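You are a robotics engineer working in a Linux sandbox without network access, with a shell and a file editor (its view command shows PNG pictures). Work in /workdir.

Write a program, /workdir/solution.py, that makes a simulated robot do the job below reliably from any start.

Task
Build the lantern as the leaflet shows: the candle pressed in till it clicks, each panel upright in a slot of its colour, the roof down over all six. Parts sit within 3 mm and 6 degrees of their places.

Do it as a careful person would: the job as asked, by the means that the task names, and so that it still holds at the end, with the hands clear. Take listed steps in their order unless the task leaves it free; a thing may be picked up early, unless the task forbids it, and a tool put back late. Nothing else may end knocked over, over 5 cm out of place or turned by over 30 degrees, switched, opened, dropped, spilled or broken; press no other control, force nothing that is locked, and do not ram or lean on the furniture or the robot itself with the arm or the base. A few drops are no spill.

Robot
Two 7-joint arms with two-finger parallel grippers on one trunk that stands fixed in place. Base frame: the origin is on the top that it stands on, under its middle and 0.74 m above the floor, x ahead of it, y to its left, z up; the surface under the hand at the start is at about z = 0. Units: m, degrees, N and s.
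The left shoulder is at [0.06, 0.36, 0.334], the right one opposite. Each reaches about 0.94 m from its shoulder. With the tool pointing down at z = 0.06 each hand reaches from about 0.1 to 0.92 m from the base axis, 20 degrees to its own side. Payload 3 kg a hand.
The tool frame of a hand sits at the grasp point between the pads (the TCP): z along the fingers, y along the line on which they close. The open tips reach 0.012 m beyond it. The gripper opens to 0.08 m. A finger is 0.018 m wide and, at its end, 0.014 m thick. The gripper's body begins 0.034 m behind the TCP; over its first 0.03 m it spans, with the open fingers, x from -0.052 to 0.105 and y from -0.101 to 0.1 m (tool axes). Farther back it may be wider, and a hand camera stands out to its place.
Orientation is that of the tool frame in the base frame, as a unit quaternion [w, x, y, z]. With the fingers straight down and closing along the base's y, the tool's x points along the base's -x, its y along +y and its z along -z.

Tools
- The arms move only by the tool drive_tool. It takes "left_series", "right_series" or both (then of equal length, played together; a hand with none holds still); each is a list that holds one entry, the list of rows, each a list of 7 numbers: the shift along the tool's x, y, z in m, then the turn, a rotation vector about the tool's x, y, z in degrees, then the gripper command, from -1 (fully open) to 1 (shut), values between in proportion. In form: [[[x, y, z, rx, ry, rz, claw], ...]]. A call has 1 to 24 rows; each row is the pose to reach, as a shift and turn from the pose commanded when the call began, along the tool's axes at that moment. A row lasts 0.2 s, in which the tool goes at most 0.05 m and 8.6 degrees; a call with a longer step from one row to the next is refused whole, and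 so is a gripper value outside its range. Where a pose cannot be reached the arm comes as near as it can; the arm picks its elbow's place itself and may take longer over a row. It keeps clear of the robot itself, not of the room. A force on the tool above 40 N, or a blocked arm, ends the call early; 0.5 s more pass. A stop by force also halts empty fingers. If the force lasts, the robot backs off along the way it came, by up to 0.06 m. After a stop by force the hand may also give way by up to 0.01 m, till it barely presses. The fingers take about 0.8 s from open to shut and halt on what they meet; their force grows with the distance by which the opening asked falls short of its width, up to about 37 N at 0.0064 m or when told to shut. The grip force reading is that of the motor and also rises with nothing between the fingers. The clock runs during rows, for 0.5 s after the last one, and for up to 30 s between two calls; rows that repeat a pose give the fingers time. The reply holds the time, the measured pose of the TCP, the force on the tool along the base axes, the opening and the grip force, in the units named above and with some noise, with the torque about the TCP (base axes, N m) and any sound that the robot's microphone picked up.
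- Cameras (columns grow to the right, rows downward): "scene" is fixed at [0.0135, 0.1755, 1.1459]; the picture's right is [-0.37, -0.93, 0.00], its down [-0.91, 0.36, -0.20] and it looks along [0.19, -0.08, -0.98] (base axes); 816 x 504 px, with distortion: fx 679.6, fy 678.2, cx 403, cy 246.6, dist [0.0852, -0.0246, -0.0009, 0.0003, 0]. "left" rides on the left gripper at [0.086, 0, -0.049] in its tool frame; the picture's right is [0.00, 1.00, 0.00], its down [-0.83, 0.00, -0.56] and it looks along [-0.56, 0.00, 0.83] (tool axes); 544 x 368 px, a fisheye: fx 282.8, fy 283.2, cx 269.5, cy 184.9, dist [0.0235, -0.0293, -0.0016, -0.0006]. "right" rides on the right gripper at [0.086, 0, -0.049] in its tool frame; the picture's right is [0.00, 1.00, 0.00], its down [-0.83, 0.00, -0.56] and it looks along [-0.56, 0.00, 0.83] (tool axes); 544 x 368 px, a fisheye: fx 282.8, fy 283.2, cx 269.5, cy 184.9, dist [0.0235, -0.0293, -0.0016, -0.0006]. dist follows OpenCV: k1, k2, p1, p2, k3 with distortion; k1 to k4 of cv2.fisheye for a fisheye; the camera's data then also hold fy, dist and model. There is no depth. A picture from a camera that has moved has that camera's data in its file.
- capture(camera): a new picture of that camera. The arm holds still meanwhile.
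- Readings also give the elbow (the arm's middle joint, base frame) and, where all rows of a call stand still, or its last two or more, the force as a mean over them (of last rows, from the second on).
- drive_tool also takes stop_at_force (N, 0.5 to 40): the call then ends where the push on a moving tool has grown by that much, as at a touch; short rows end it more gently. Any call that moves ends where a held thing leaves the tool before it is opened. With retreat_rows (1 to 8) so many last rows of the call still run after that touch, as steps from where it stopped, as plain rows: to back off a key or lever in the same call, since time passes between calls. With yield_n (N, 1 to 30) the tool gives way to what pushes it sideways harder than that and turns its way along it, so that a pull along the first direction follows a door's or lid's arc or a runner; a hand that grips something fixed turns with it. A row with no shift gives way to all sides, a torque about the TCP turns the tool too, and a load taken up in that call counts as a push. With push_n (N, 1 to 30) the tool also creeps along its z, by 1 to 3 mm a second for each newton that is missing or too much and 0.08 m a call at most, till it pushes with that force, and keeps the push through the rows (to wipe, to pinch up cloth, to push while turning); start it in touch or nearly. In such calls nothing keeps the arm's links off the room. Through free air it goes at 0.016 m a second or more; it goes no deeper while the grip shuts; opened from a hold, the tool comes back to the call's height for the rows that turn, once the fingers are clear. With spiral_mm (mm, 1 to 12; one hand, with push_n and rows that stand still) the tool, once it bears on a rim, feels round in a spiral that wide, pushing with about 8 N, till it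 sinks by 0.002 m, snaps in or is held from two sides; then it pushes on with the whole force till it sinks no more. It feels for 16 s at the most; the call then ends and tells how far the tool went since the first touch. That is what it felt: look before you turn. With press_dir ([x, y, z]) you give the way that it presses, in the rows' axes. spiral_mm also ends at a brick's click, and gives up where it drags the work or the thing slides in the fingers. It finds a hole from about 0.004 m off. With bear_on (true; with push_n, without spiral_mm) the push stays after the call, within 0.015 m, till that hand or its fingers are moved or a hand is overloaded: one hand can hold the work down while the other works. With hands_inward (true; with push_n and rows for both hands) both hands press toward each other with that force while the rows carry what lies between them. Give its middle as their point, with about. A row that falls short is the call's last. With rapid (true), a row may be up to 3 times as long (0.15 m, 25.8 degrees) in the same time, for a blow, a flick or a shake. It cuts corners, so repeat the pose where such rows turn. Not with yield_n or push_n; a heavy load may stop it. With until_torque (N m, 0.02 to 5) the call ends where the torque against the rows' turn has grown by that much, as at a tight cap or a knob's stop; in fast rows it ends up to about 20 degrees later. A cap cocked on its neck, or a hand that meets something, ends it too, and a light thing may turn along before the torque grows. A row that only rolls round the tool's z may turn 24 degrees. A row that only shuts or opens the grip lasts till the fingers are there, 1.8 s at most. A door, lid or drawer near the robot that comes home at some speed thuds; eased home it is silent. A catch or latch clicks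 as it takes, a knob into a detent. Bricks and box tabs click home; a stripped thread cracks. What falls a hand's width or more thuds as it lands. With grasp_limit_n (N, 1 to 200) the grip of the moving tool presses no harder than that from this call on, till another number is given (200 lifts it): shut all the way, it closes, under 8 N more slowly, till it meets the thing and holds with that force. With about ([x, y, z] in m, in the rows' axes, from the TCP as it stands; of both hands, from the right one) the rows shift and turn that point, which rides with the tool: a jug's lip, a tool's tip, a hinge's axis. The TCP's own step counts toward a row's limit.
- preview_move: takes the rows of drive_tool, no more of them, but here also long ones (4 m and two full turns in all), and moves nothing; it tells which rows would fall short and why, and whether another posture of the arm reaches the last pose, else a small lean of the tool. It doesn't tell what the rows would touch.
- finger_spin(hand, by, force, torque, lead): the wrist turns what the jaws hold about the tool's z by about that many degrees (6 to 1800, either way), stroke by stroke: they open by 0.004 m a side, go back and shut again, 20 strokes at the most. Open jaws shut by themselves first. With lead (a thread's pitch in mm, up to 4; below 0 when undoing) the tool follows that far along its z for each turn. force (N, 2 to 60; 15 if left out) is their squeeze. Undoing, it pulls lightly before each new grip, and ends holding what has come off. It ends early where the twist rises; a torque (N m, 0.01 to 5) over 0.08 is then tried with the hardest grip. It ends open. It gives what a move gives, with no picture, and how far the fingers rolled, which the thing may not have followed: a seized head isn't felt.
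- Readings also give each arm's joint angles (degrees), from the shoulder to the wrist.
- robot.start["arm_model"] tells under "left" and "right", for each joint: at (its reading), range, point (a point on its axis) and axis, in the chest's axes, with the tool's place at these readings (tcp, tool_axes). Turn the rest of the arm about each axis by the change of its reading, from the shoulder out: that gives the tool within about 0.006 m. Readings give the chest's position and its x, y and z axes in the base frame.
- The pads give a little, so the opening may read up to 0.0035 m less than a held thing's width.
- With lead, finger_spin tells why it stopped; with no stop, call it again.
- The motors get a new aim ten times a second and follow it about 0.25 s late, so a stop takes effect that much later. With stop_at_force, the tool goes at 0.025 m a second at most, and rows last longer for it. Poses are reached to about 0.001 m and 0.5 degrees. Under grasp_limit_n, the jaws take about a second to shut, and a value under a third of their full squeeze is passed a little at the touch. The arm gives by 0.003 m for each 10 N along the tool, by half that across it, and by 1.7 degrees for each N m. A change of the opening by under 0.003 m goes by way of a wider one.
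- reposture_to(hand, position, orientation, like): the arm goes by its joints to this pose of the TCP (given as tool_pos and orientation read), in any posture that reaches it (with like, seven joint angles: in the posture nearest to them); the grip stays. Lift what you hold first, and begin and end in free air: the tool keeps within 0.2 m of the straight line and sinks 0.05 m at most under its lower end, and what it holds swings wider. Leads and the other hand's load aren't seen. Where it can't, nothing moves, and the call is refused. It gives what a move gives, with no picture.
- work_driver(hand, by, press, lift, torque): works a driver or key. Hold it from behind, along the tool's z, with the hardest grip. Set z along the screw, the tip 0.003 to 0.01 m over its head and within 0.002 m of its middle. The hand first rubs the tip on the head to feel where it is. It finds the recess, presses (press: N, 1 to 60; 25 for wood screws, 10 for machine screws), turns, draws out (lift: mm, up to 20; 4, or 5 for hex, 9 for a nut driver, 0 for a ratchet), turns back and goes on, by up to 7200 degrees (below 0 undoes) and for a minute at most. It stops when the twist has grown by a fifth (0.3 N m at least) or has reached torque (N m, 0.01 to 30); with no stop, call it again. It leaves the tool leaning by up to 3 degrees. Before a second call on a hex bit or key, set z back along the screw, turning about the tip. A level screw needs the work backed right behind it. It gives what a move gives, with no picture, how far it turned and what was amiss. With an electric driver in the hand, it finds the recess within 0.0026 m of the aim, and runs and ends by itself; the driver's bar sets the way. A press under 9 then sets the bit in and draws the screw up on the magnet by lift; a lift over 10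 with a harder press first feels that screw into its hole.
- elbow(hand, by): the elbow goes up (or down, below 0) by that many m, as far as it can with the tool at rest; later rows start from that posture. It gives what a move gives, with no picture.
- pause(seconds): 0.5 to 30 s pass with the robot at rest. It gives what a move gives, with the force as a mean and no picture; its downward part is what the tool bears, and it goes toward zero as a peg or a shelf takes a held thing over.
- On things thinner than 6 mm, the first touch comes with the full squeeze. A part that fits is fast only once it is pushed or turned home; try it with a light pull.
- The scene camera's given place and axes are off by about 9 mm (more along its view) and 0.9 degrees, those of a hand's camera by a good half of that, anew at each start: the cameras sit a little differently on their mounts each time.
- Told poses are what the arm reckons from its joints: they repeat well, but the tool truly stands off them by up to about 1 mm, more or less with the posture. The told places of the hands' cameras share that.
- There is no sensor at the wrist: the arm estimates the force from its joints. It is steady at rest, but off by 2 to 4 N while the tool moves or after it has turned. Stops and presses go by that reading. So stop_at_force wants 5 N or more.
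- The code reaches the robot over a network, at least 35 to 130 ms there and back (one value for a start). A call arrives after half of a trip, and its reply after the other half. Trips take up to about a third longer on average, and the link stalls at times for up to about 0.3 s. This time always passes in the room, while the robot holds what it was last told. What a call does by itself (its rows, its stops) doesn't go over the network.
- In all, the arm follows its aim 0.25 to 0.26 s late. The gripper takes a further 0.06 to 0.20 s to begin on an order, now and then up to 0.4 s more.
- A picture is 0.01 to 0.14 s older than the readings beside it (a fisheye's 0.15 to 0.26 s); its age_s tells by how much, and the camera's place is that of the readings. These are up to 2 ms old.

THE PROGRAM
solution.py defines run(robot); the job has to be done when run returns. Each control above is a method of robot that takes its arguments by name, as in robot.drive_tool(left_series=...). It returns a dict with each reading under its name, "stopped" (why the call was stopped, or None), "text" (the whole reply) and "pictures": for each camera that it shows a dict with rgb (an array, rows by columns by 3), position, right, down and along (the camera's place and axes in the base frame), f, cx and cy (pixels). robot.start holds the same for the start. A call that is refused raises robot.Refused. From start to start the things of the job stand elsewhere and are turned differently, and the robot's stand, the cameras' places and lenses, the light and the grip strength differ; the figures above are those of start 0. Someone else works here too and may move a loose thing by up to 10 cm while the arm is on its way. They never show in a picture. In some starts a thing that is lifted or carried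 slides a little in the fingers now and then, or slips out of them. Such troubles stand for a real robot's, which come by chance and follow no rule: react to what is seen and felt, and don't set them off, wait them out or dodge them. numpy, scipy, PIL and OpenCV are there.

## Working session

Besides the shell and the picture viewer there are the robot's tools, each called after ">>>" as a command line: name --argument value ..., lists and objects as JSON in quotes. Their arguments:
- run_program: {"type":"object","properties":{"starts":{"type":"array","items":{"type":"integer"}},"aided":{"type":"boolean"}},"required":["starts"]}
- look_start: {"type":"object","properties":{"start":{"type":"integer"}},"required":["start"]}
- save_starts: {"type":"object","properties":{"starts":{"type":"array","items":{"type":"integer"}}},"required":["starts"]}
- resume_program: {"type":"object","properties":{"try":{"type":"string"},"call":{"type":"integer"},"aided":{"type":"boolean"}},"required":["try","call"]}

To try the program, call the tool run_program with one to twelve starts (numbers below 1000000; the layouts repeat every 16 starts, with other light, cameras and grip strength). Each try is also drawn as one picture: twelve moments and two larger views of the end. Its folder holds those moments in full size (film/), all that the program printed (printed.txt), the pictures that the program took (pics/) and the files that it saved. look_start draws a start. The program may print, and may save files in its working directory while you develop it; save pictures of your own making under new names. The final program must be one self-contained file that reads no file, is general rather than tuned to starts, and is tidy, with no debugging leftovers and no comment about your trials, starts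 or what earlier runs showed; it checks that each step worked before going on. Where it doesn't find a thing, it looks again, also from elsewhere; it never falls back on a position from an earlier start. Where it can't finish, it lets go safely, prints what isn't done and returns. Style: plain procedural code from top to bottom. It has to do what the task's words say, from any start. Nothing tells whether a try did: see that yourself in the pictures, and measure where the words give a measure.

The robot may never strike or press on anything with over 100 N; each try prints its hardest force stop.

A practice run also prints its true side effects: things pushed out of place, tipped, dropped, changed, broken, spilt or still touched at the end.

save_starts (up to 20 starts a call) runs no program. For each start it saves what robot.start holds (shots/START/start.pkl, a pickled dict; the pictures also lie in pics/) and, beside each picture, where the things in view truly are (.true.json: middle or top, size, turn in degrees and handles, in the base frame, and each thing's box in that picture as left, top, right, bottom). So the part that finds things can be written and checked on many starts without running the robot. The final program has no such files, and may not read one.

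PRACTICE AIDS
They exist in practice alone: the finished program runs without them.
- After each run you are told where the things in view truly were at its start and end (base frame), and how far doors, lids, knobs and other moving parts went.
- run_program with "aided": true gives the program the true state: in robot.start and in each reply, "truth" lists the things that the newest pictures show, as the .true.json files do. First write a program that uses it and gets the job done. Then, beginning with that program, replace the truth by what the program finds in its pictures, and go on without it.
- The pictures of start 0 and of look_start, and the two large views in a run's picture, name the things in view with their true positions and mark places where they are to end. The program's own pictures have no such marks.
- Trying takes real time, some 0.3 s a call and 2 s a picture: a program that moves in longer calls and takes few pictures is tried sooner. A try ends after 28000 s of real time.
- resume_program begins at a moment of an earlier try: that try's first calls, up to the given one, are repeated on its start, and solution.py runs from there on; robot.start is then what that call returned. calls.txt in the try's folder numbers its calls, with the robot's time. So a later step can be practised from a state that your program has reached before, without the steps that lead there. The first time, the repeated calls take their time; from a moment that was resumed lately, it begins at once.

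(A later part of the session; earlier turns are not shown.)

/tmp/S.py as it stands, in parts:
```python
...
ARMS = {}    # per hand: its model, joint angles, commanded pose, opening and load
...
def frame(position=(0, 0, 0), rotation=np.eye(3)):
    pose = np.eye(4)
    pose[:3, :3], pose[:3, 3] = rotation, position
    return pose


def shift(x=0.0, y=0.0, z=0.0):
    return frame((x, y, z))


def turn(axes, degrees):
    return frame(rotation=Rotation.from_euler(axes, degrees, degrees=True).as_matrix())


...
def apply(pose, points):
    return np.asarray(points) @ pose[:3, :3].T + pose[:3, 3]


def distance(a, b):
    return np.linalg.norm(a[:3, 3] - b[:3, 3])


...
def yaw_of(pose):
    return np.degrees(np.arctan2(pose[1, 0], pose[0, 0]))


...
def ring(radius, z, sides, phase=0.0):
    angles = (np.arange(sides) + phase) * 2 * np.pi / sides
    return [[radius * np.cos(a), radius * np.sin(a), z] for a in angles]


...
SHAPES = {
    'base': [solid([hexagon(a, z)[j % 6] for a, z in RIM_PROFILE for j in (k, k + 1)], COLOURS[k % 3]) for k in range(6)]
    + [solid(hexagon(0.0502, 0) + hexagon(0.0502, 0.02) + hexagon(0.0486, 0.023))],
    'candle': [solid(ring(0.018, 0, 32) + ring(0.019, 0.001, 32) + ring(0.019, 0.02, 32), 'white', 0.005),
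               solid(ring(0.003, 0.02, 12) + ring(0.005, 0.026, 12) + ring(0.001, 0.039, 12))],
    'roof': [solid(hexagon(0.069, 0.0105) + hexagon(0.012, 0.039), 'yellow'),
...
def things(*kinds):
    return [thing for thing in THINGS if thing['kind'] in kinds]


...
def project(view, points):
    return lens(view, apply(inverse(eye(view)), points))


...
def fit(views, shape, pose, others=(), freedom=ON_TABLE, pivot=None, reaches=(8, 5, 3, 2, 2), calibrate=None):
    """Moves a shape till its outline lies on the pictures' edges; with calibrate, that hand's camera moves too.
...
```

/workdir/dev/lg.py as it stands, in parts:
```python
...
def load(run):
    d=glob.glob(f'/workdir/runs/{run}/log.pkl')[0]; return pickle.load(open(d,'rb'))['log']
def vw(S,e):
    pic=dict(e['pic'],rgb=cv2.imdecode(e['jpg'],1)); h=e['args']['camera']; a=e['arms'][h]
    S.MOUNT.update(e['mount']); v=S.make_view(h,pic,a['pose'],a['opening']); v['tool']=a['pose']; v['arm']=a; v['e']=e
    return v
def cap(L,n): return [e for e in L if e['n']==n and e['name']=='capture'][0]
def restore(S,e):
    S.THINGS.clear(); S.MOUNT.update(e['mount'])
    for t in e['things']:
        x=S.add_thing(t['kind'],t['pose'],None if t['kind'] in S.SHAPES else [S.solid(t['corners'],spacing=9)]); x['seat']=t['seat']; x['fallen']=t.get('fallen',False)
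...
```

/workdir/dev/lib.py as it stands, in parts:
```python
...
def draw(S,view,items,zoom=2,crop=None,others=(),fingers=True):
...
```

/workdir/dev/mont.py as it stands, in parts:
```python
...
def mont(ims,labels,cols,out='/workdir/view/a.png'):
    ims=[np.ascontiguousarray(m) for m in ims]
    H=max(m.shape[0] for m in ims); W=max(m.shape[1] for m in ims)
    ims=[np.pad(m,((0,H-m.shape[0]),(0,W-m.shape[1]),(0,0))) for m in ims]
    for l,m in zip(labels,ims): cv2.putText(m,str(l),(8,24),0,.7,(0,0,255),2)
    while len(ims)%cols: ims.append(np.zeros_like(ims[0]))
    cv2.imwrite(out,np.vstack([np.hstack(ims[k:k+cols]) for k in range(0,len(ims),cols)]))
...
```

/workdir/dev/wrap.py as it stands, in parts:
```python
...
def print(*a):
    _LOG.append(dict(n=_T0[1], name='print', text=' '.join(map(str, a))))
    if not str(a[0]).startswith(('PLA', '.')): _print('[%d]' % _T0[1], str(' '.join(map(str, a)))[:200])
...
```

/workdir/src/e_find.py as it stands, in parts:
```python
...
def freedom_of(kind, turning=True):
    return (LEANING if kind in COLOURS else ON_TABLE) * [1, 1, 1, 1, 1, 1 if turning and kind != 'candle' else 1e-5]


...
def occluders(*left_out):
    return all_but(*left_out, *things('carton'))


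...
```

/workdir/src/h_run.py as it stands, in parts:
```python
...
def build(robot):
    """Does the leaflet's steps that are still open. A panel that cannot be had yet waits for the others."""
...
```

View /workdir/view/a.png

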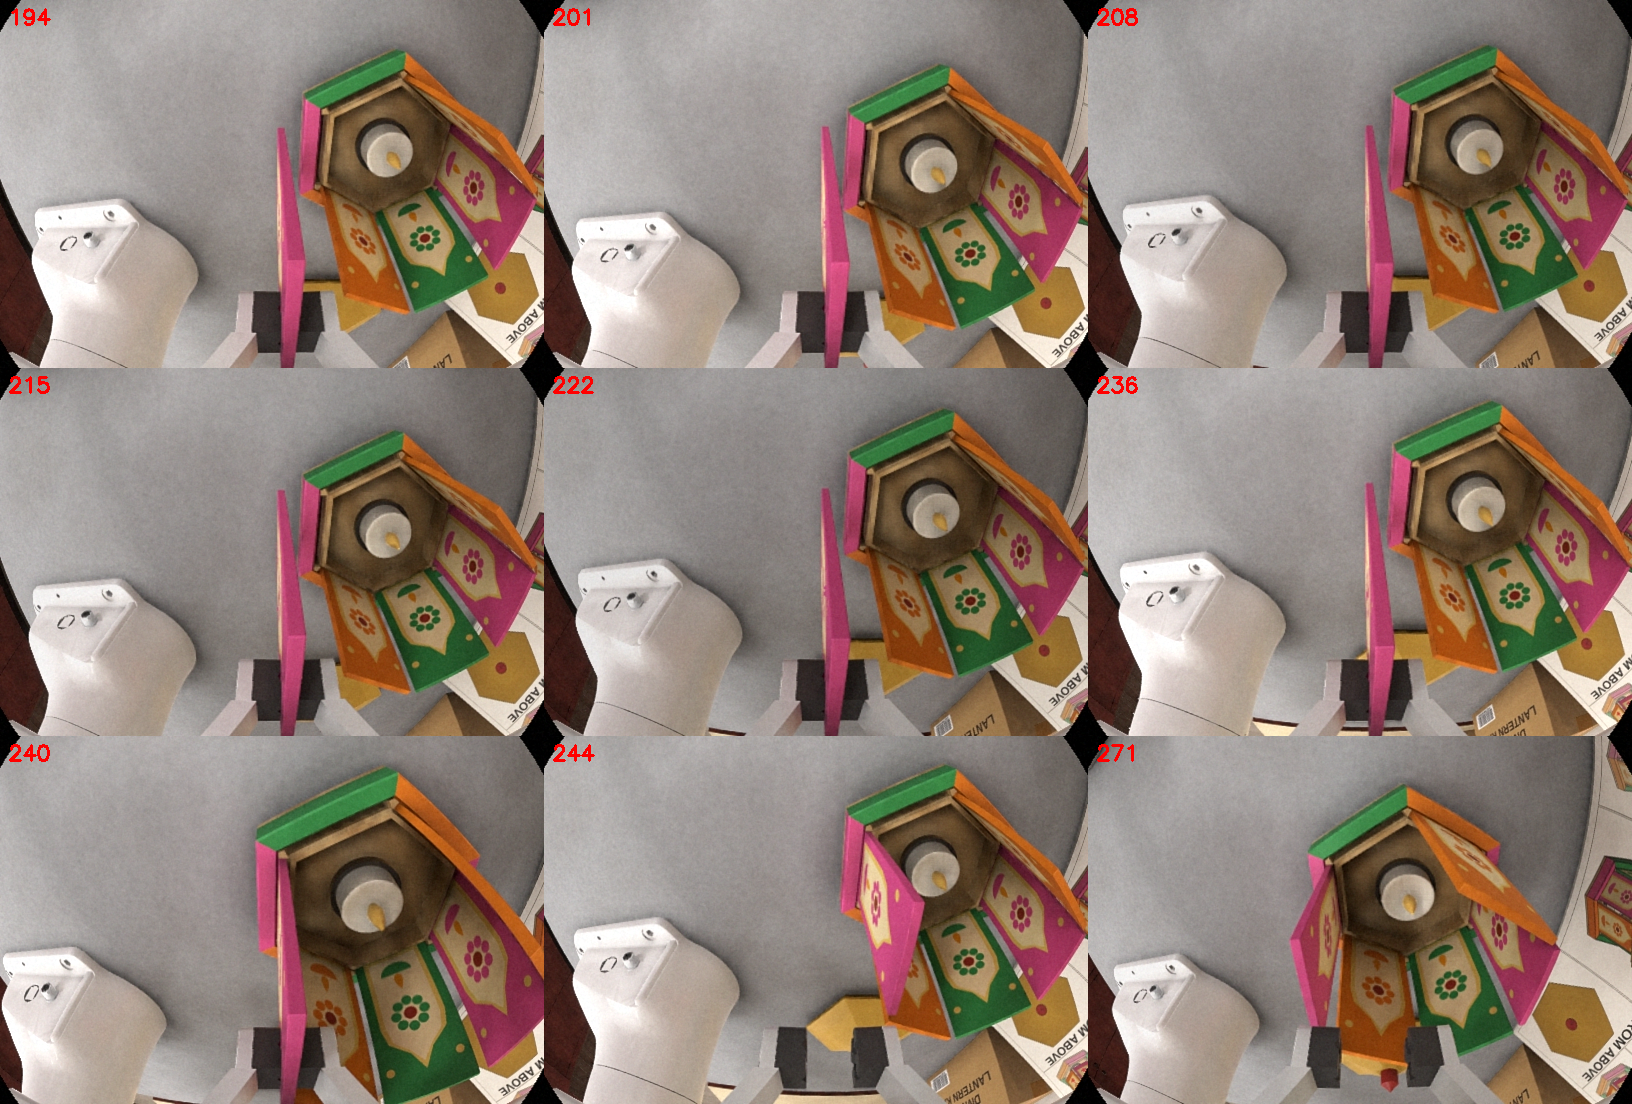

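```bash
cd /workdir/dev; python lg.py 022_start101 0 177 | grep -E "pink|holder|PLAN" | cut -c1-170; cat > /tmp/v.py <<'E'
from lg import *
S=build('abcde'); L=load('022_start101')
c=cap(L,177); v=vw(S,c); restore(S,c)
e=[e for e in L if e['n']==177 and e['name']=='fit'][0]
mont([draw(S,v,[(S.SHAPES['pink'],e[k])],zoom=2) for k in('before','pose')],['before','after'],2)
E
PYTHONPATH=. python /tmp/v.py; cat mont.py
```

```text
39    fit ['holder'] [366.3  95.    0. ] 76.0 d [-1.7  3.5  0. ] [-0.  0. -2.] [0.36 0.61 0.53 0.54 0.51 0.35]
39    fit ['holder'] [137.4 135.8  -0. ] 69.6 d [-5.2  7.2 -0. ] [0.  0.  0.6] [0.51 0.56 0.52 0.58 0.39 0.44]
39    fit ['pink'] [110.5  54.3   6. ] 69.3 d [-6.9 -5.6  0. ] [ -0.9   0.1 -11.7] [0.36 0.59 0.56 0.62 0.64 0.74]
39    fit ['pink'] [367.5  95.5   6. ] 76.0 d [-5.1  3.8 -0. ] [-0.4 -0.1 -5. ] [0.62 0.96 0.99 0.   0.7  0.79]
39    >> PLAN candle [ 0.083 -0.163] left 3.7
63    >> PLAN drag holder [ 2.3  5.7 20. ] [ 0.028 -0.01 ] 0 5.6
81    fit ['holder'] [166.7 127.4  -0. ] 69.8 d [ 2.4 -0.4 -0. ] [-0.  -0.   0.2] [0.61]
82    >> PLAN orange [0.196 0.205] right 2.8
105    >> PLAN pink [0.367 0.096] left 0.8
112    fit ['pink'] [367.5  94.4   6. ] 76.0 d [-1.1 -0.3  0. ] [ 0.6 -0.  -0. ] [0.77]
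121    fit ['pink'] [ 374.  -188.8   51.5] 93.0 d [-0.   0.6  0. ] [ 0.2 -0.   0. ] [0.6]
121    >> .held pink [0.0002 0.0006 0.0003] 0.21611275497693402 0.9999999999999998
129    fit ['pink'] [ 345.9 -191.6    6. ] 93.7 d [-1.   0.3  0. ] [ 0.1 -0.   0.5] [0.64]
130    >> PLAN green [0.387 0.179] left 0.8
151    >> PLAN orange [0.346 0.012] left 0.4
172    >> PLAN pink [0.139 0.044] left 2.7
177    fit ['pink'] [133.2  31.2   6. ] 69.3 d [-13.7   0.6   0. ] [ 0.9 -0.  -0. ] [0.52]
import pickle,numpy as np,cv2,sys
def mont(ims,labels,cols,out='/workdir/view/a.png'):
    ims=[np.ascontiguousarray(m) for m in ims]
    H=max(m.shape[0] for m in ims); W=max(m.shape[1] for m in ims)
    ims=[np.pad(m,((0,H-m.shape[0]),(0,W-m.shape[1]),(0,0))) for m in ims]
    for l,m in zip(labels,ims): cv2.putText(m,str(l),(8,24),0,.7,(0,0,255),2)
    while len(ims)%cols: ims.append(np.zeros_like(ims[0]))
    cv2.imwrite(out,np.vstack([np.hstack(ims[k:k+cols]) for k in range(0,len(ims),cols)]))
if __name__=='__main__':
    L=pickle.load(open(sys.argv[1],'rb')); idx=[int(a) for a in sys.argv[3:]]
    mont([L[i]['pic']['rgb'][:,:,::-1] for i in idx],idx,int(sys.argv[2]))Traceback (most recent call last):
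  File "/tmp/v.py", line 1, in <module>
    from lg import *
  File "/workdir/dev/lg.py", line 1, in <module>
    from lib import *
  File "/workdir/dev/lib.py", line 1, in <module>
    import types,glob,numpy as np,cv2,pickle,json,os,sys
ModuleNotFoundError: No module named 'cv2'
```

View /workdir/view/a.png

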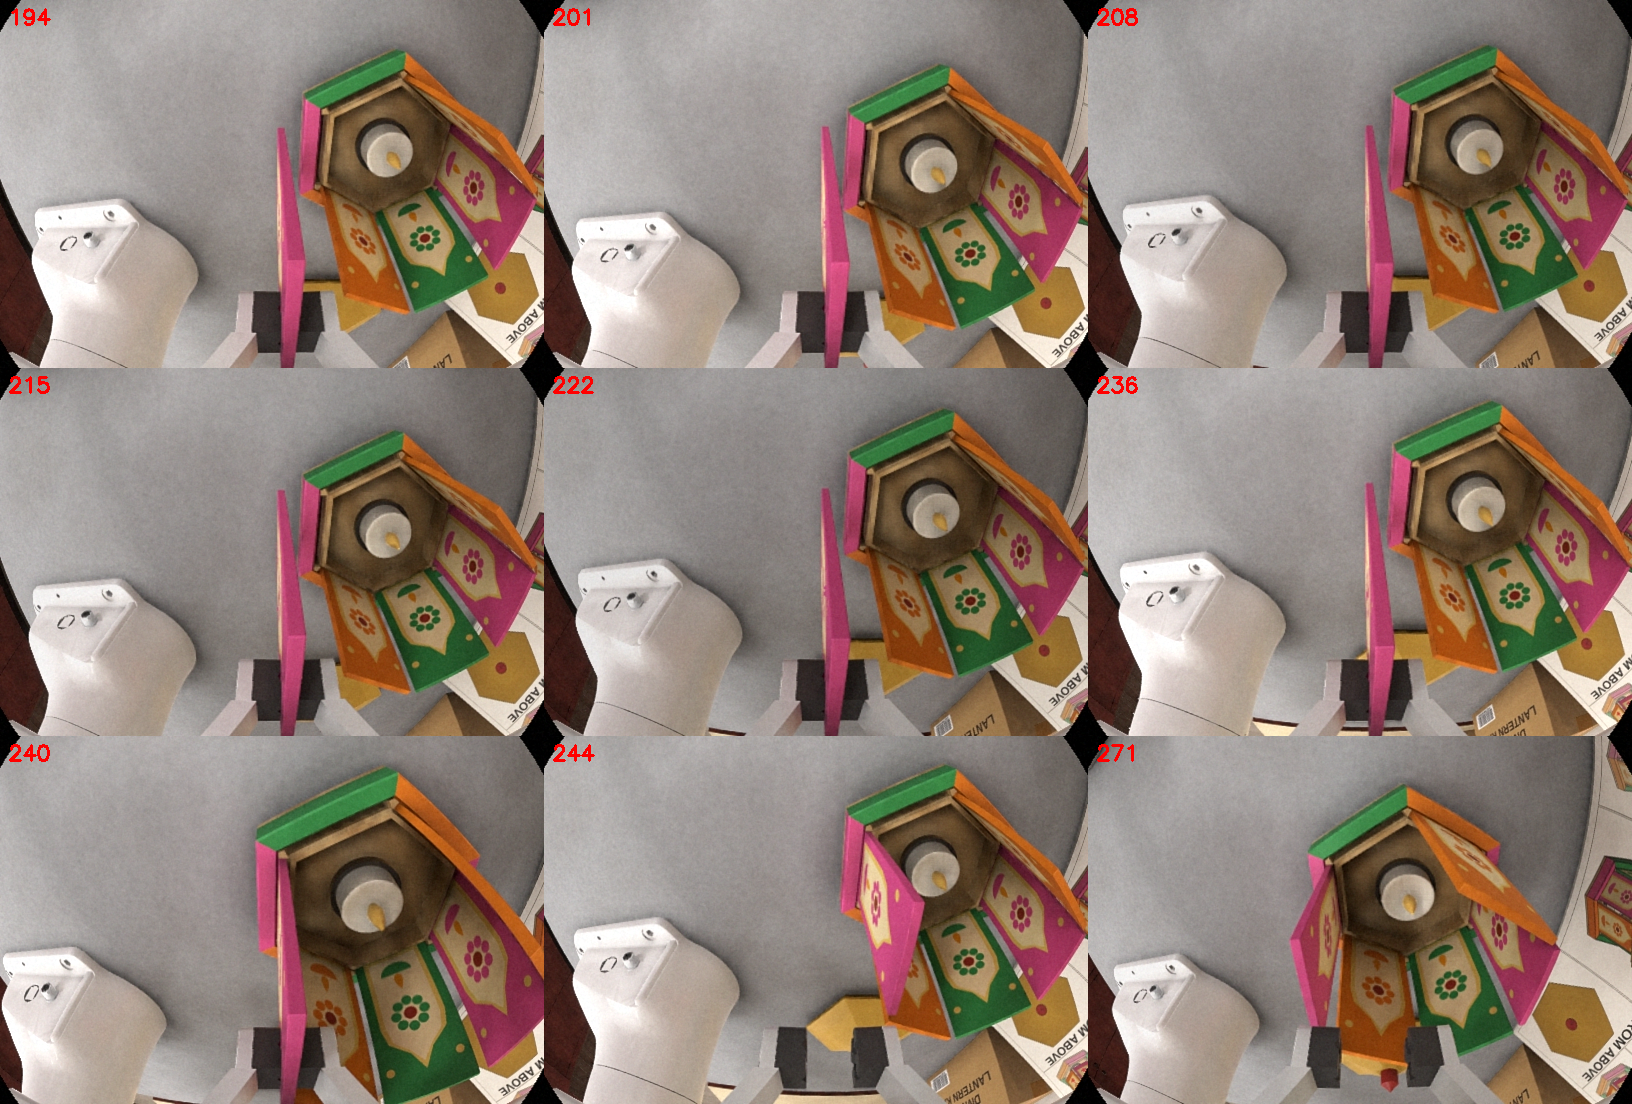

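```bash
cd /workdir/dev; cp /tmp/v.py v.py; python v.py
```

```text
(no output)
```

View /workdir/view/a.png

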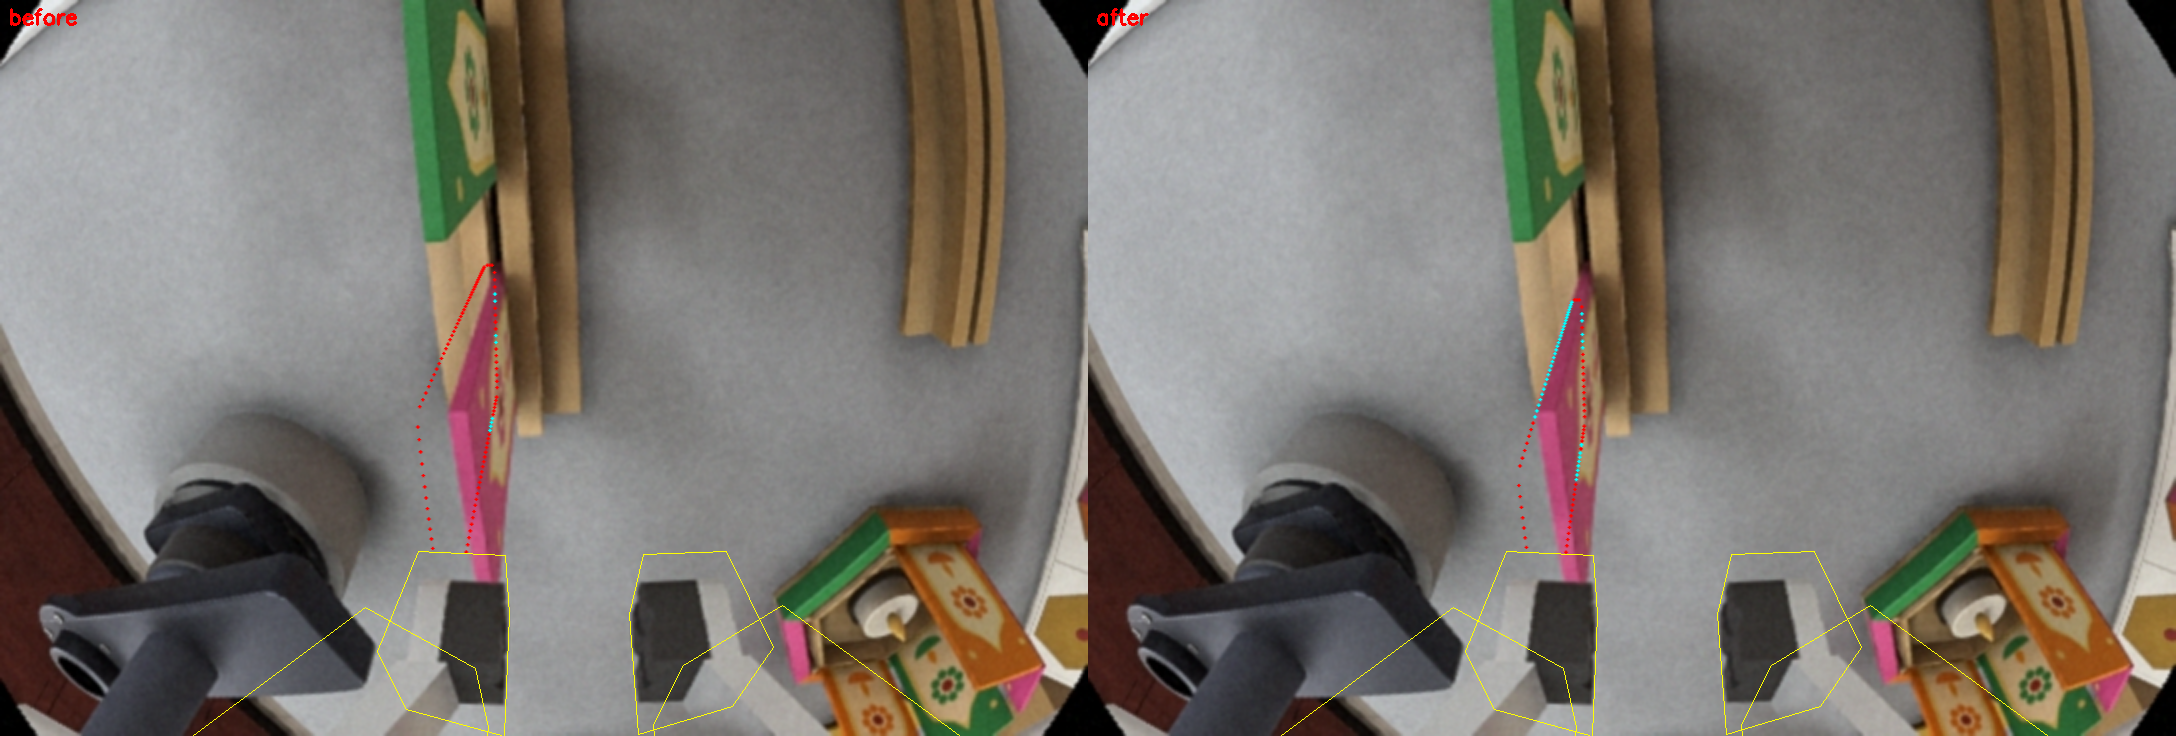

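```bash
cd /workdir/dev; cat > an.py <<'E'
# anomalies in runs: python an.py glob
from lg import *
from scipy.spatial.transform import Rotation as R
for d in sorted(glob.glob(f'/workdir/runs/{sys.argv[1]}*/log.pkl')):
    r=d.split('/')[-2]; L=load(r); out=[]; held=[]
    for e in L:
        if e['name']=='fit' and len(e['shares'])==1 and e['kind']:
            dd=np.linalg.inv(e['before'])@e['pose']; mid=np.array([0,0,.1 if e['kind'][0] in('pink','green','orange') else 0,1]); m=((dd@mid)-mid)[:3]*1e3
            if np.linalg.norm(m)>4.5 or e['shares'][0]<0.42: out.append(f"{e['n']}:{e['kind'][0]} {m[:2].round(0)} {e['shares'][0]:.2f}")
        if e['name']=='print':
            t=e['text']
            if t.startswith('.held'): held.append(t.split()[1][0]); 
            elif t.startswith('PLAN') and t.split()[1] in('candle','roof','pink','green','orange'): held.append(' ')
            elif not t.startswith('PLACED'): out.append(f"{e['n']}>>{t[:70]}")
    print(r,''.join(held)); print('    ',' | '.join(out))
E
python an.py 018; python an.py 020; python an.py 022
```

```text
018_start0  c oo
     59>>PLAN drag holder [ 3.9  0.4 20. ] [0.03  0.001] -12 5.3 | 90>>the right hand did not get through (stopped in row 2 (right hand): the | 102>>the left hand cannot get where it is needed | 127>>the right hand did not get through (stopped in row 2 (right hand): the | 138>>the left hand cannot get where it is needed
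018_start15  c 
     62>>PLAN drag base [ 0.2  0.3 20.   0.1  0.2  0.2] [0.039 0.022] 0 3.9 | 92>>the right arm refused to move: it found no way there; nothing moved | 93>>the right arm refused to move: it found no way there; nothing moved | 94>>the right arm refused to move: it found no way there; nothing moved | 95>>the right arm refused to move: it found no way there; nothing moved | 95>>the right hand cannot get where it is needed | 98>>the right arm refused to move: it found no way there; nothing moved | 102>>the right arm refused to move: it found no way there; nothing moved | 104>>there is no free way for the right arm | 104>>the left hand cannot get where it is needed | 104>>there is no free way for the right arm | 108>>the right arm refused to move: it found no way there; nothing moved | 111>>the left arm refused to move: it found no way there; nothing moved | 114>>there is no free way for the right arm | 114>>the left hand cannot get where it is needed | 114>>there is no free way for the right arm | 114>>there is no free way for the left arm | 124>>the left hand cannot get where it is needed
018_start4  c o p g o p g  r
     64>>PLAN drag base [ 0.3  0.2  0.1  0.9 20.   2.8] [0.045 0.   ] 0 5.3 | 218>>neither hand can get the roof
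018_start5   c o p g o p g r
     43:candle [0. 0.] 0.00 | 43>>the candle is not where it was | 87>>PLAN drag holder [ 2.3  5.4 20. ] [ 0.028 -0.011] 12 5.5
018_start8  c o p g o p g r
     59>>PLAN drag base [ 0.2  0.3  0.4 20.  20.   3.1] [0.061 0.035] 0 9.0 | 126:green [2. 4.] 0.53
018_start9  c o p g o p g    
     60>>PLAN drag base [ 3.3  0.6  0.4  0.4 20.  20. ] [0.061 0.035] 0 10.7 | 220>>neither hand can get the roof | 251>>the roof slipped out of the fingers | 274>>neither hand can get the roof | 293>>neither hand can get the roof
020_start11  cccc o p gg g o p r
     50:base [-0. -0.] 0.41 | 64:base [-0. -0.] 0.41 | 138>>forced drop green 0.1 [0.37  0.249 0.249] | 140>>the green panel slipped out of the fingers | 181>>PLAN fallen green [0.399 0.4   0.028] 0.15 | 191>>PLAN examine green [0.4   0.4   0.029] [ 1.   -0.   -0.01] 0.49 [0.75  | 191>>PLAN pick green 4.9 right [0.013 0.    0.015] 0.0035
020_start12  c o p gg o p g r
     112>>forced drop green 0.03 [0.426 0.19  0.246] | 114>>the green panel slipped out of the fingers | 151>>PLAN fallen green [0.425 0.318 0.028] 0.33 | 161>>PLAN examine green [0.427 0.315 0.027] [ 1. -0. -0.] 0.5 [0.78 0.78 0. | 161>>PLAN pick green 3.9 right [0.013 0.    0.03 ] 0.0035
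020_start14  c o p g oo p g r
     147>>forced drop orange 0.63 [ 0.296 -0.083  0.258] | 149>>the orange panel slipped out of the fingers | 186>>PLAN fallen orange [ 0.296 -0.207  0.005] 0.66 | 192>>PLAN examine orange [ 0.295 -0.206  0.002] [-0.    1.   -0.01] 0.98 [1 | 192>>PLAN draw orange [0.08 0.   0.  ] left 2.6 | 214>>PLAN examine orange [ 0.372 -0.208  0.002] [-0.  1. -0.] 0.63 [0.8  0. | 214>>PLAN pick orange 7.3 right [0.    0.01  0.045] 0.054 | 229>>the right arm refused to move: it found no way there; nothing moved | 230>>the right arm refused to move: it found no way there; nothing moved | 231>>the right arm refused to move: it found no way there; nothing moved | 232>>the right arm refused to move: it found no way there; nothing moved | 232>>the right hand cannot get where it is needed
020_start2  cg oo o p g p r
     37>>PLAN fallen green [0.28  0.251 0.065] 0.24 | 43>>PLAN examine green [0.282 0.253 0.062] [-0.01 -0.01  1.  ] 0.52 [0.86  | 63>>PLAN pick green 1.0 right [0.    0.    0.101] 0.0035 | 99>>forced drop orange 0.75 [0.281 0.169 0.26 ] | 101>>the orange panel slipped out of the fingers | 122>>PLAN fallen orange [0.207 0.281 0.006] 0.62 | 133>>PLAN examine orange [0.207 0.282 0.002] [ 0.01 -1.   -0.  ] 0.75 [1.   | 133>>PLAN draw orange [-0.006 -0.024  0.   ] right 2.9 | 157>>PLAN examine orange [0.201 0.26  0.002] [ 0.01 -1.   -0.  ] 0.9 [1.    | 157>>PLAN pick orange 7.5 right [-0.   -0.01  0.03] 0.054
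020_start6  ccccccccc o p  g oo p
     42:candle [-1.  6.] 0.76 | 104>>the candle does not go into its place | 194>>forced drop green 0.74 [0.375 0.028 0.262] | 196>>the green panel slipped out of the fingers | 233>>PLAN fallen green [0.465 0.007 0.016] 0.37 | 243>>PLAN examine green [0.464 0.006 0.019] [ 0.04  0.95 -0.3 ] 0.71 [0.59  | 316>>neither hand can get the green panel | 334>>PLAN fallen green [0.464 0.009 0.016] 0.45 | 344>>PLAN examine green [0.464 0.006 0.018] [-0.   -0.95 -0.3 ] 0.71 [0.73  | 344>>neither hand can get the green panel | 381>>PLAN fallen green [0.464 0.008 0.016] 0.49 | 391>>PLAN examine green [0.463 0.007 0.017] [-0.   -0.95 -0.3 ] 0.72 [0.71  | 391>>neither hand can get the green panel | 408>>PLAN fallen green [0.466 0.009 0.016] 0.44 | 418>>PLAN examine green [0.464 0.007 0.018] [ 0.04  0.96 -0.29] 0.71 [0.67  | 418>>neither hand can get the green panel | 419>>Not done: the green panel, the roof.
020_start7  c oo p g o  p g r
     74>>forced drop orange 0.57 [0.252 0.015 0.258] | 76>>the orange panel slipped out of the fingers | 96>>PLAN fallen orange [ 0.28  -0.028  0.003] 0.79 | 102>>PLAN examine orange [ 0.28  -0.027  0.004] [0.07 1.   0.  ] 0.99 [0.97 | 102>>PLAN draw orange [ 0.018 -0.018  0.   ] left 2.1 | 125>>PLAN examine orange [ 0.296 -0.046  0.002] [ 0.01 -1.   -0.  ] 0.95 [1 | 125>>PLAN pick orange 9.0 right [-0.    -0.01   0.045] 0.054 | 210:orange [-2.  8.] 0.58 | 233:pink [-0. -3.] 0.03 | 233>>the pink panel is not where it was
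022_start100  c o p g o p g r
     62>>PLAN drag base [ 0.2  0.1  0.2  0.9 20.   2.8] [0.045 0.   ] 0 5.0 | 73:base [ 3. 14.] 0.66
022_start101  c o p g o pppppppp     
     63>>PLAN drag holder [ 2.3  5.7 20. ] [ 0.028 -0.01 ] 0 5.6 | 177:pink [-14.  -1.] 0.52 | 244:pink [ 1. -2.] 0.18 | 244>>the pink panel did not stay in its place | 271:pink [-2.  2.] 0.23 | 271>>the pink panel is not where it was | 298:pink [-4.  1.] 0.21 | 298>>the pink panel is not where it was | 324:pink [-3.  2.] 0.24 | 324>>the pink panel is not where it was | 351:pink [-3.  3.] 0.25 | 351>>the pink panel is not where it was | 377:pink [-5.  1.] 0.26 | 377>>the pink panel is not where it was | 378>>Not done: the pink panel, the green panel, the roof.
022_start102  co p g o p g r
     37>>PLAN fallen orange [0.219 0.195 0.063] 0.33 | 43>>PLAN examine orange [0.219 0.196 0.061] [0.02 0.01 1.  ] 0.43 [0.93 0. | 63>>PLAN pick orange 1.3 right [0.    0.    0.101] 0.0035 | 117:green [-1. -4.] 0.57 | 135:green [-2. -0.] 0.41 | 140:orange [-3. -4.] 0.52
022_start103  c oo p g o p g r
     53:base [ 1. -0.] 0.40 | 102:pink [ 0. -6.] 0.67 | 194:green [ 2. -4.] 0.59
022_start104  c o p g o p g r
     59>>PLAN drag base [ 0.2  0.3  0.4 20.  20.   3.1] [0.035 0.061] 0 9.2 | 143:green [-5.  1.] 0.39
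022_start105  c o p g o p g r
     57>>PLAN drag base [ 3.4  0.4  0.2  0.3 20.  20. ] [0.061 0.035] 0 9.9
```

```bash
cd /workdir/dev; cat > l1.py <<'E'
# collect close-view locate cases
from lg import *
cases=[]
for d in sorted(glob.glob('/workdir/runs/0[12]*/log.pkl')):
    r=d.split('/')[-2]
    if r[:3] not in('018','020','022'): continue
    L=load(r)
    for e in L:
        if e['name']=='fit' and len(e['shares'])==1 and e['kind'] and e['kind'][0] in('pink','green','orange'):
            c=[x for x in L if x['n']==e['n'] and x['name']=='capture']
            if not c: continue
            c=c[0]; a=c['arms'][c['args']['camera']]
            if a['load'] or a['opening']<0.02 or any(t['fallen'] and np.allclose(t['pose'],e['before']) for t in c['things']): continue
            cases.append((r,{**c,'reply':{'truth':c['reply'].get('truth')}},e))
print(len(cases)); pickle.dump(cases,open('/tmp/loc.pkl','wb'))
E
python l1.py; cat > l2.py <<'E'
from lg import *
import time
from multiprocessing import Pool
S=build('abcde'); cases=pickle.load(open('/tmp/loc.pkl','rb'))
def one(i):
    r,c,e=cases[i]; v=vw(S,c); restore(S,c); S.ARMS.update(c['arms'])
    th=min(S.things(e['kind'][0]),key=lambda t:S.distance(t['pose'],e['before']))
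    oc=S.occluders(th); fr=S.freedom_of(th['kind'],False)
    F=lambda p:S.fit([v],th['shape'],p,oc,fr,None,S.WIDE)
    t0=time.time()
    fits=[F(S.frame(o)@e['before']) for o in [[0,0,0]]+S.ring(0.007,0,6)]
    dt=time.time()-t0
    top=lambda p:S.apply(p,[0,0,.1])[:2]
    best=max(fits,key=lambda f:f[1][0]); 
    wrong=[f[1][0] for f in fits if np.linalg.norm(top(f[0])-top(best[0]))>0.003]
    return r,c['n'],th['kind'],round(fits[0][1][0],2),round(best[1][0],2),(1e3*(top(best[0])-top(fits[0][0]))).round(1),len(wrong),round(max(wrong,default=0),2),round(dt,2)
with Pool(4) as p: out=p.map(one,range(len(cases)))
for o in out:
    if np.linalg.norm(o[5])>1.5 or o[7]>o[4]-0.12 or o[4]<0.5: print(*o)
print(len(out),np.percentile([o[4] for o in out],[0,5,25,50,75]),np.mean([o[6] for o in out]),np.mean([o[8] for o in out]))
E
OMP_NUM_THREADS=1 OPENBLAS_NUM_THREADS=1 python l2.py
```

```text
Traceback (most recent call last):
  File "/workdir/dev/l1.py", line 13, in <module>
    if a['load'] or a['opening']<0.02 or any(t['fallen'] and np.allclose(t['pose'],e['before']) for t in c['things']): continue
                                         ~~~^^^^^^^^^^^^^^^^^^^^^^^^^^^^^^^^^^^^^^^^^^^^^^^^^^^^^^^^^^^^^^^^^^^^^^^^^
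  File "/workdir/dev/l1.py", line 13, in <genexpr>
    if a['load'] or a['opening']<0.02 or any(t['fallen'] and np.allclose(t['pose'],e['before']) for t in c['things']): continue
                                             ~^^^^^^^^^^
KeyError: 'fallen'
Traceback (most recent call last):
  File "/workdir/dev/l2.py", line 4, in <module>
    S=build('abcde'); cases=pickle.load(open('/tmp/loc.pkl','rb'))
                                        ~~~~^^^^^^^^^^^^^^^^^^^^^
FileNotFoundError: [Errno 2] No such file or directory: '/tmp/loc.pkl'
```

```bash
cd /workdir/dev; sed -i "s/t\['fallen'\] and/t.get('fallen') and/" l1.py; python l1.py; nproc; OMP_NUM_THREADS=1 OPENBLAS_NUM_THREADS=1 python l2.py
```

```text
104
2
020_start7 233 pink 0.03 0.76 [-12.3  -0.9] 4 0.13 0.26
022_start101 177 pink 0.52 0.52 [0. 0.] 5 0.47 0.23
022_start101 271 pink 0.23 0.23 [0. 0.] 2 0.2 0.22
022_start101 298 pink 0.21 0.23 [ 0.2 -0.2] 1 0.15 0.28
022_start101 324 pink 0.24 0.24 [-0.1 -1.4] 2 0.16 0.24
022_start101 351 pink 0.25 0.25 [0. 0.] 0 0 0.24
022_start101 377 pink 0.26 0.29 [ 0.3 -0.5] 1 0.21 0.23
022_start102 117 green 0.57 0.57 [0. 0.] 2 0.52 0.22
022_start103 194 green 0.59 0.6 [ 0. -0.] 3 0.52 0.2
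104 [0.23 0.51 0.64 0.71 0.74] 1.2596153846153846 0.2384615384615385
```

```bash
cd /workdir/dev; cat > v.py <<'E'
from lg import *
S=build('abcde'); cases=pickle.load(open('/tmp/loc.pkl','rb'))
ims=[];names=[]
for r,c,e in cases:
    if (r,c['n']) in [('022_start101',177),('022_start102',117),('022_start103',194)]:
        v=vw(S,c); restore(S,c); S.ARMS.update(c['arms'])
        th=min(S.things(e['kind'][0]),key=lambda t:S.distance(t['pose'],e['before']))
        oc=S.occluders(th); fr=S.freedom_of(th['kind'],False)
        for o in [[0,0,0]]+S.ring(0.007,0,6):
            p,sh=S.fit([v],th['shape'],S.frame(o)@e['before'],oc,fr,None,S.WIDE)
            im=draw(S,v,[(th['shape'],p)],zoom=2,others=oc,fingers=False); uv=S.project(v,S.apply(e['before'],[0,0,.08]))*2
            ims.append(im[200:640,int(uv[0])-110:int(uv[0])+110]); d=(np.linalg.inv(e['before'])@p); names.append('%.2f %s'%(sh[0],(S.apply(d,[0,0,.1])[:2]*1e3).round(0)))
mont(ims,names,7)
E
python v.py
```

```text
(no output)
```

View /workdir/view/a.png

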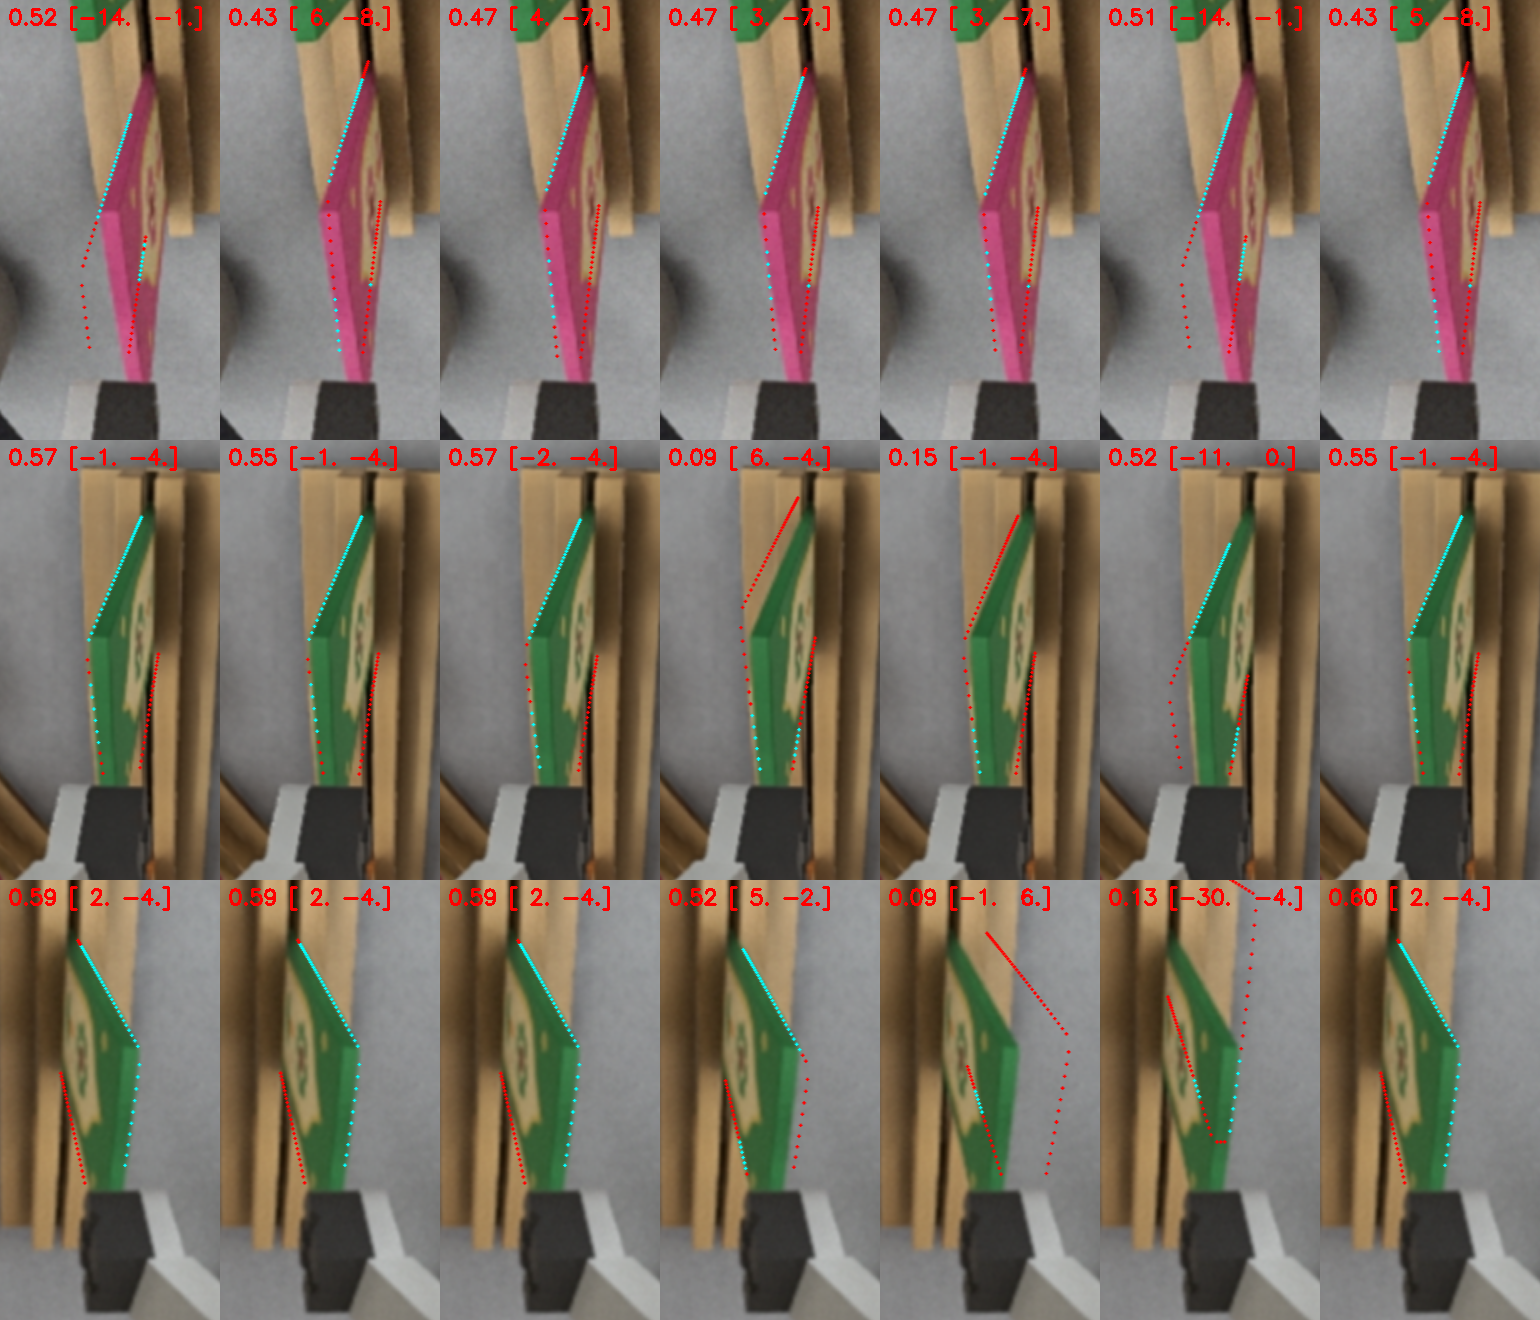

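```bash
cd /workdir/dev; cat > l2.py <<'E'
from lg import *
import time
from multiprocessing import Pool
S=build('abcde'); cases=pickle.load(open('/tmp/loc.pkl','rb'))
def one(i):
    r,c,e=cases[i]; v=vw(S,c); restore(S,c); S.ARMS.update(c['arms'])
    th=min(S.things(e['kind'][0]),key=lambda t:S.distance(t['pose'],e['before']))
    oc=S.occluders(th); fr=S.freedom_of(th['kind'],True)
    F=lambda p:S.fit([v],th['shape'],p,oc,fr,None,S.WIDE)
    fits=[F(e['before']@S.shift(y=y)@S.turn('z',a)) for y in(0,-.006,.006) for a in (0,-5,5)]
    mid=lambda p:S.apply(p,[0,0,.0575])[:2]
    best=max(fits,key=lambda f:f[1][0]); 
    wrong=[f[1][0] for f in fits if np.linalg.norm(mid(f[0])-mid(best[0]))>0.003]
    err=[np.nan]*6
    if c['reply']['truth']:
        t=min([t for t in c['reply']['truth'] if th['kind'] in t['name']],key=lambda t:np.linalg.norm(t['centre'][:2]-mid(best[0])))
        er=lambda p:[*(p[:2,:2].T@(mid(p)-t['centre'][:2])*1e3),(S.yaw_of(p)-t['yaw']+90)%180-90]
        err=er(e['pose'])+er(best[0])
    return r,c['n'],th['kind'],round(e['shares'][0],2),round(best[1][0],2),(1e3*(mid(best[0])-mid(e['pose']))).round(1),len(wrong),round(max(wrong,default=0),2),np.array(err).round(1),round(S.yaw_of(np.linalg.inv(e['before'])@best[0]),1)
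with Pool(2) as p: out=p.map(one,range(len(cases)))
for o in out:
    if np.linalg.norm(o[5])>1.5 or o[7]>o[4]-0.15 or o[4]<0.65: print(*o)
print(len(out),np.percentile([o[4] for o in out],[0,5,25,50,75]),np.mean([o[6] for o in out]))
E=np.array([o[8] for o in out if o[3]>.3]); E=E[~np.isnan(E[:,0])]; print(E.mean(0),E.std(0),np.abs(E).max(0))
E
OMP_NUM_THREADS=1 OPENBLAS_NUM_THREADS=1 python l2.py
```

```text
018_start4 174 pink 0.59 0.75 [-2.1 -3.4] 4 0.62 [ 1.3 -3.3  8.1 -1.1 -0.3 -0.7] 0.1
018_start8 126 green 0.53 0.71 [ 3.8 -1.3] 5 0.53 [ 1.2  3.  -8.8 -0.2 -0.7  0.5] -1.5
018_start8 169 pink 0.71 0.71 [0. 0.] 3 0.58 [-0.1 -0.3  0.6 -0.1 -0.3  0.6] 0.6
020_start12 207 orange 0.59 0.61 [ 0.1 -0.1] 8 0.56 [-0.2  0.9 -0.3 -0.3  0.9 -0.2] 0.1
020_start14 281 pink 0.5 0.75 [ 0.6 -1.8] 2 0.46 [-0.3 -0.1 -3.2 -2.2 -0.3  0.8] 3.9
020_start6 167 pink 0.56 0.64 [ 0.5 -0.3] 1 0.49 [-1.8  1.9  0.3 -2.3  1.7  1.6] 1.3
020_start7 233 pink 0.03 0.76 [-11.7  -1.1] 6 0.23 [  0.2 -11.2   0.6  -0.5   0.5   0.9] 0.3
022_start101 87 orange 0.64 0.81 [0.3 1.7] 2 0.23 [nan nan nan nan nan nan] -2.9
022_start101 155 orange 0.61 0.68 [-0.1 -1.2] 5 0.55 [nan nan nan nan nan nan] 1.2
022_start101 177 pink 0.52 0.67 [11.2 10.7] 5 0.57 [nan nan nan nan nan nan] 4.3
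022_start101 271 pink 0.23 0.25 [ 0.2 -2.2] 5 0.23 [nan nan nan nan nan nan] 1.7
022_start101 298 pink 0.21 0.29 [-0.7  0.3] 5 0.29 [nan nan nan nan nan nan] -2.8
022_start101 324 pink 0.24 0.27 [-0.5  1.5] 3 0.24 [nan nan nan nan nan nan] -1.7
022_start101 351 pink 0.25 0.31 [-2.2  5.8] 4 0.27 [nan nan nan nan nan nan] -3.3
022_start101 377 pink 0.26 0.26 [-1.8  3.8] 6 0.26 [nan nan nan nan nan nan] -1.9
022_start102 96 pink 0.51 0.75 [0.1 3.1] 2 0.49 [nan nan nan nan nan nan] 3.4
022_start102 117 green 0.57 0.7 [-0.6  1.9] 6 0.58 [nan nan nan nan nan nan] -3.3
022_start102 140 orange 0.52 0.69 [0.  3.2] 6 0.51 [nan nan nan nan nan nan] -2.4
022_start103 194 green 0.59 0.69 [-0.4 -0.6] 6 0.54 [nan nan nan nan nan nan] 1.5
104 [0.25  0.615 0.71  0.73  0.76 ] 3.0961538461538463
[-0.398  0.102  0.038 -0.506  0.086  0.17 ] [1.145 0.887 1.764 1.221 0.671 0.562] [3.5 3.3 8.8 4.  1.7 1.7]
```

```bash
cd /workdir/dev; cat mock.py | head -80; cat mockall.sh
```

```text
from lib import *; from lay import *
import time,copy
from scipy.spatial.transform import Rotation as R
class Refused(Exception): pass
class Mock:
    """Kinematic stand-in: the world is the program's own belief."""
    Refused=Refused
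    def __init__(s,S,n,mod=None):
        s.S=S; s.start=setup(S,n)
        if mod: mod(S)
        s.world=list(S.THINGS); s.q={h:np.array(s.start[h+'_joint angles']) for h in S.HANDS}; s.open={h:.08 for h in S.HANDS}
        s.calls=0; s.pics=0; s.clock=0; s.mingap=1; s.width=0
    def reply(s,stopped=None,text=''):
        r=dict(stopped=stopped,text=text); s.calls+=1
        if s.calls>1500: raise SystemExit('calls')
        for h in s.S.HANDS:
            T=s.S.forward(h,s.q[h])[0][0]; x,y,z,w=R.from_matrix(T[:3,:3]).as_quat()
            r.update({h+'_tool_pos':T[:3,3],h+'_orientation':[w,x,y,z],h+'_joint angles':s.q[h],h+'_opening':s.open[h],h+'_ft_force':[0,0,0]})
        return r
    def capture(s,camera): s.pics+=1; return dict(pictures={camera:None})
    def reposture_to(s,hand,position,orientation,like):
        s.clock+=.9+np.abs(np.array(like)-s.q[hand]).max()/35; s.q[hand]=np.array(like); return s.reply()
    def drive_tool(s,left_series=None,right_series=None,stop_at_force=None,**k):
        S=s.S; h='left' if left_series else 'right'; rows=(left_series or right_series)[0]; assert 1<=len(rows)<=24
        T0=S.forward(h,s.q[h])[0][0]; prev=np.zeros(6); s.clock+=.5+.2*len(rows); t=S.ARMS[h]['load']
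        for row in rows:
            d=np.array(row[:6])-prev; prev=np.array(row[:6]); assert np.linalg.norm(d[:3])<=.05 and np.linalg.norm(d[3:])<=8.6,(d,)
            G=T0@S.frame(row[:3],R.from_rotvec(row[3:6],degrees=True).as_matrix())
            if t and stop_at_force:
                P=G@t['in_hand']; z=S.apply(P,t['hull']['corners'])[:,2].min() if t['kind']!='roof' else P[2,3]
                over=[w['kind'] for w in S.things('base','holder') if S.gap_to(w,[*P[:2,3],.01])<0]
                floor=0 if not over else .111 if t['kind']=='roof' else .006
                if z<floor-.0015:
                    s.q[h]=S.solve(h,S.shift(z=floor-z)@G,s.q[h][None],15)[0][0]; return s.reply('force','heard: snap')
            q,ok=S.solve(h,G,s.q[h][None],15); s.q[h]=q[0]
            if not ok[0]: return s.reply()
            want=.04*(1-row[6]); s.open[h]=want if want>1e-6 else (t['width'] if t else s.width)-.0005
        return s.reply()
def trial(S,n,mod=None,quiet=False):
    m=Mock(S,n,mod); out=[]
    S.print=lambda *a: out.append(' '.join(map(str,a)))
    S.make_view=lambda hand,*a: dict(hand=hand,fingers=[])
    def find(views):
        S.THINGS[:]=m.world; return []
    S.find_things=find
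    def fit(views,shape,pose,*a,calibrate=None,**k):
        if calibrate: S.MOUNT[calibrate]=np.ones(6)*1e-9
        return pose,np.ones(len(views))
    if not hasattr(S,'_close'): S._close=S.close_on
    def close(robot,hand,thing,grip,width): m.width=width; S._close(robot,hand,thing,grip,width)
    S.close_on=close
    S.measure_panel=lambda view,tool,thing:(tool@thing['in_hand'],1)
    S.fit=fit; t=time.time(); S.run(m)
    built=sum(t['seat'] is not None for t in S.THINGS)
    if not quiet: print(n,'built',built,'calls',m.calls,'pics',m.pics,'clock %.0f cpu %.0f'%(m.clock,time.time()-t),' '.join('{%s}'%o[10:] if 'drag' in o else o.split()[-2][0]+o.split()[-1] for o in out if o.startswith('PLAN')),[o for o in out if not o.startswith(('PLA','.'))],flush=True)
    return built,out
if __name__=='__main__':
    S=build()
    for n in map(int,sys.argv[1:]): trial(S,n)
export OMP_NUM_THREADS=1; cd /workdir/dev; (python mock.py 0 1 2 3 4 5 6 7 > /tmp/m1.txt 2>&1 &  python mock.py 8 9 10 11 12 13 14 15 > /tmp/m2.txt 2>&1; wait); cat /tmp/m1.txt /tmp/m2.txt | cut -c1-500
```

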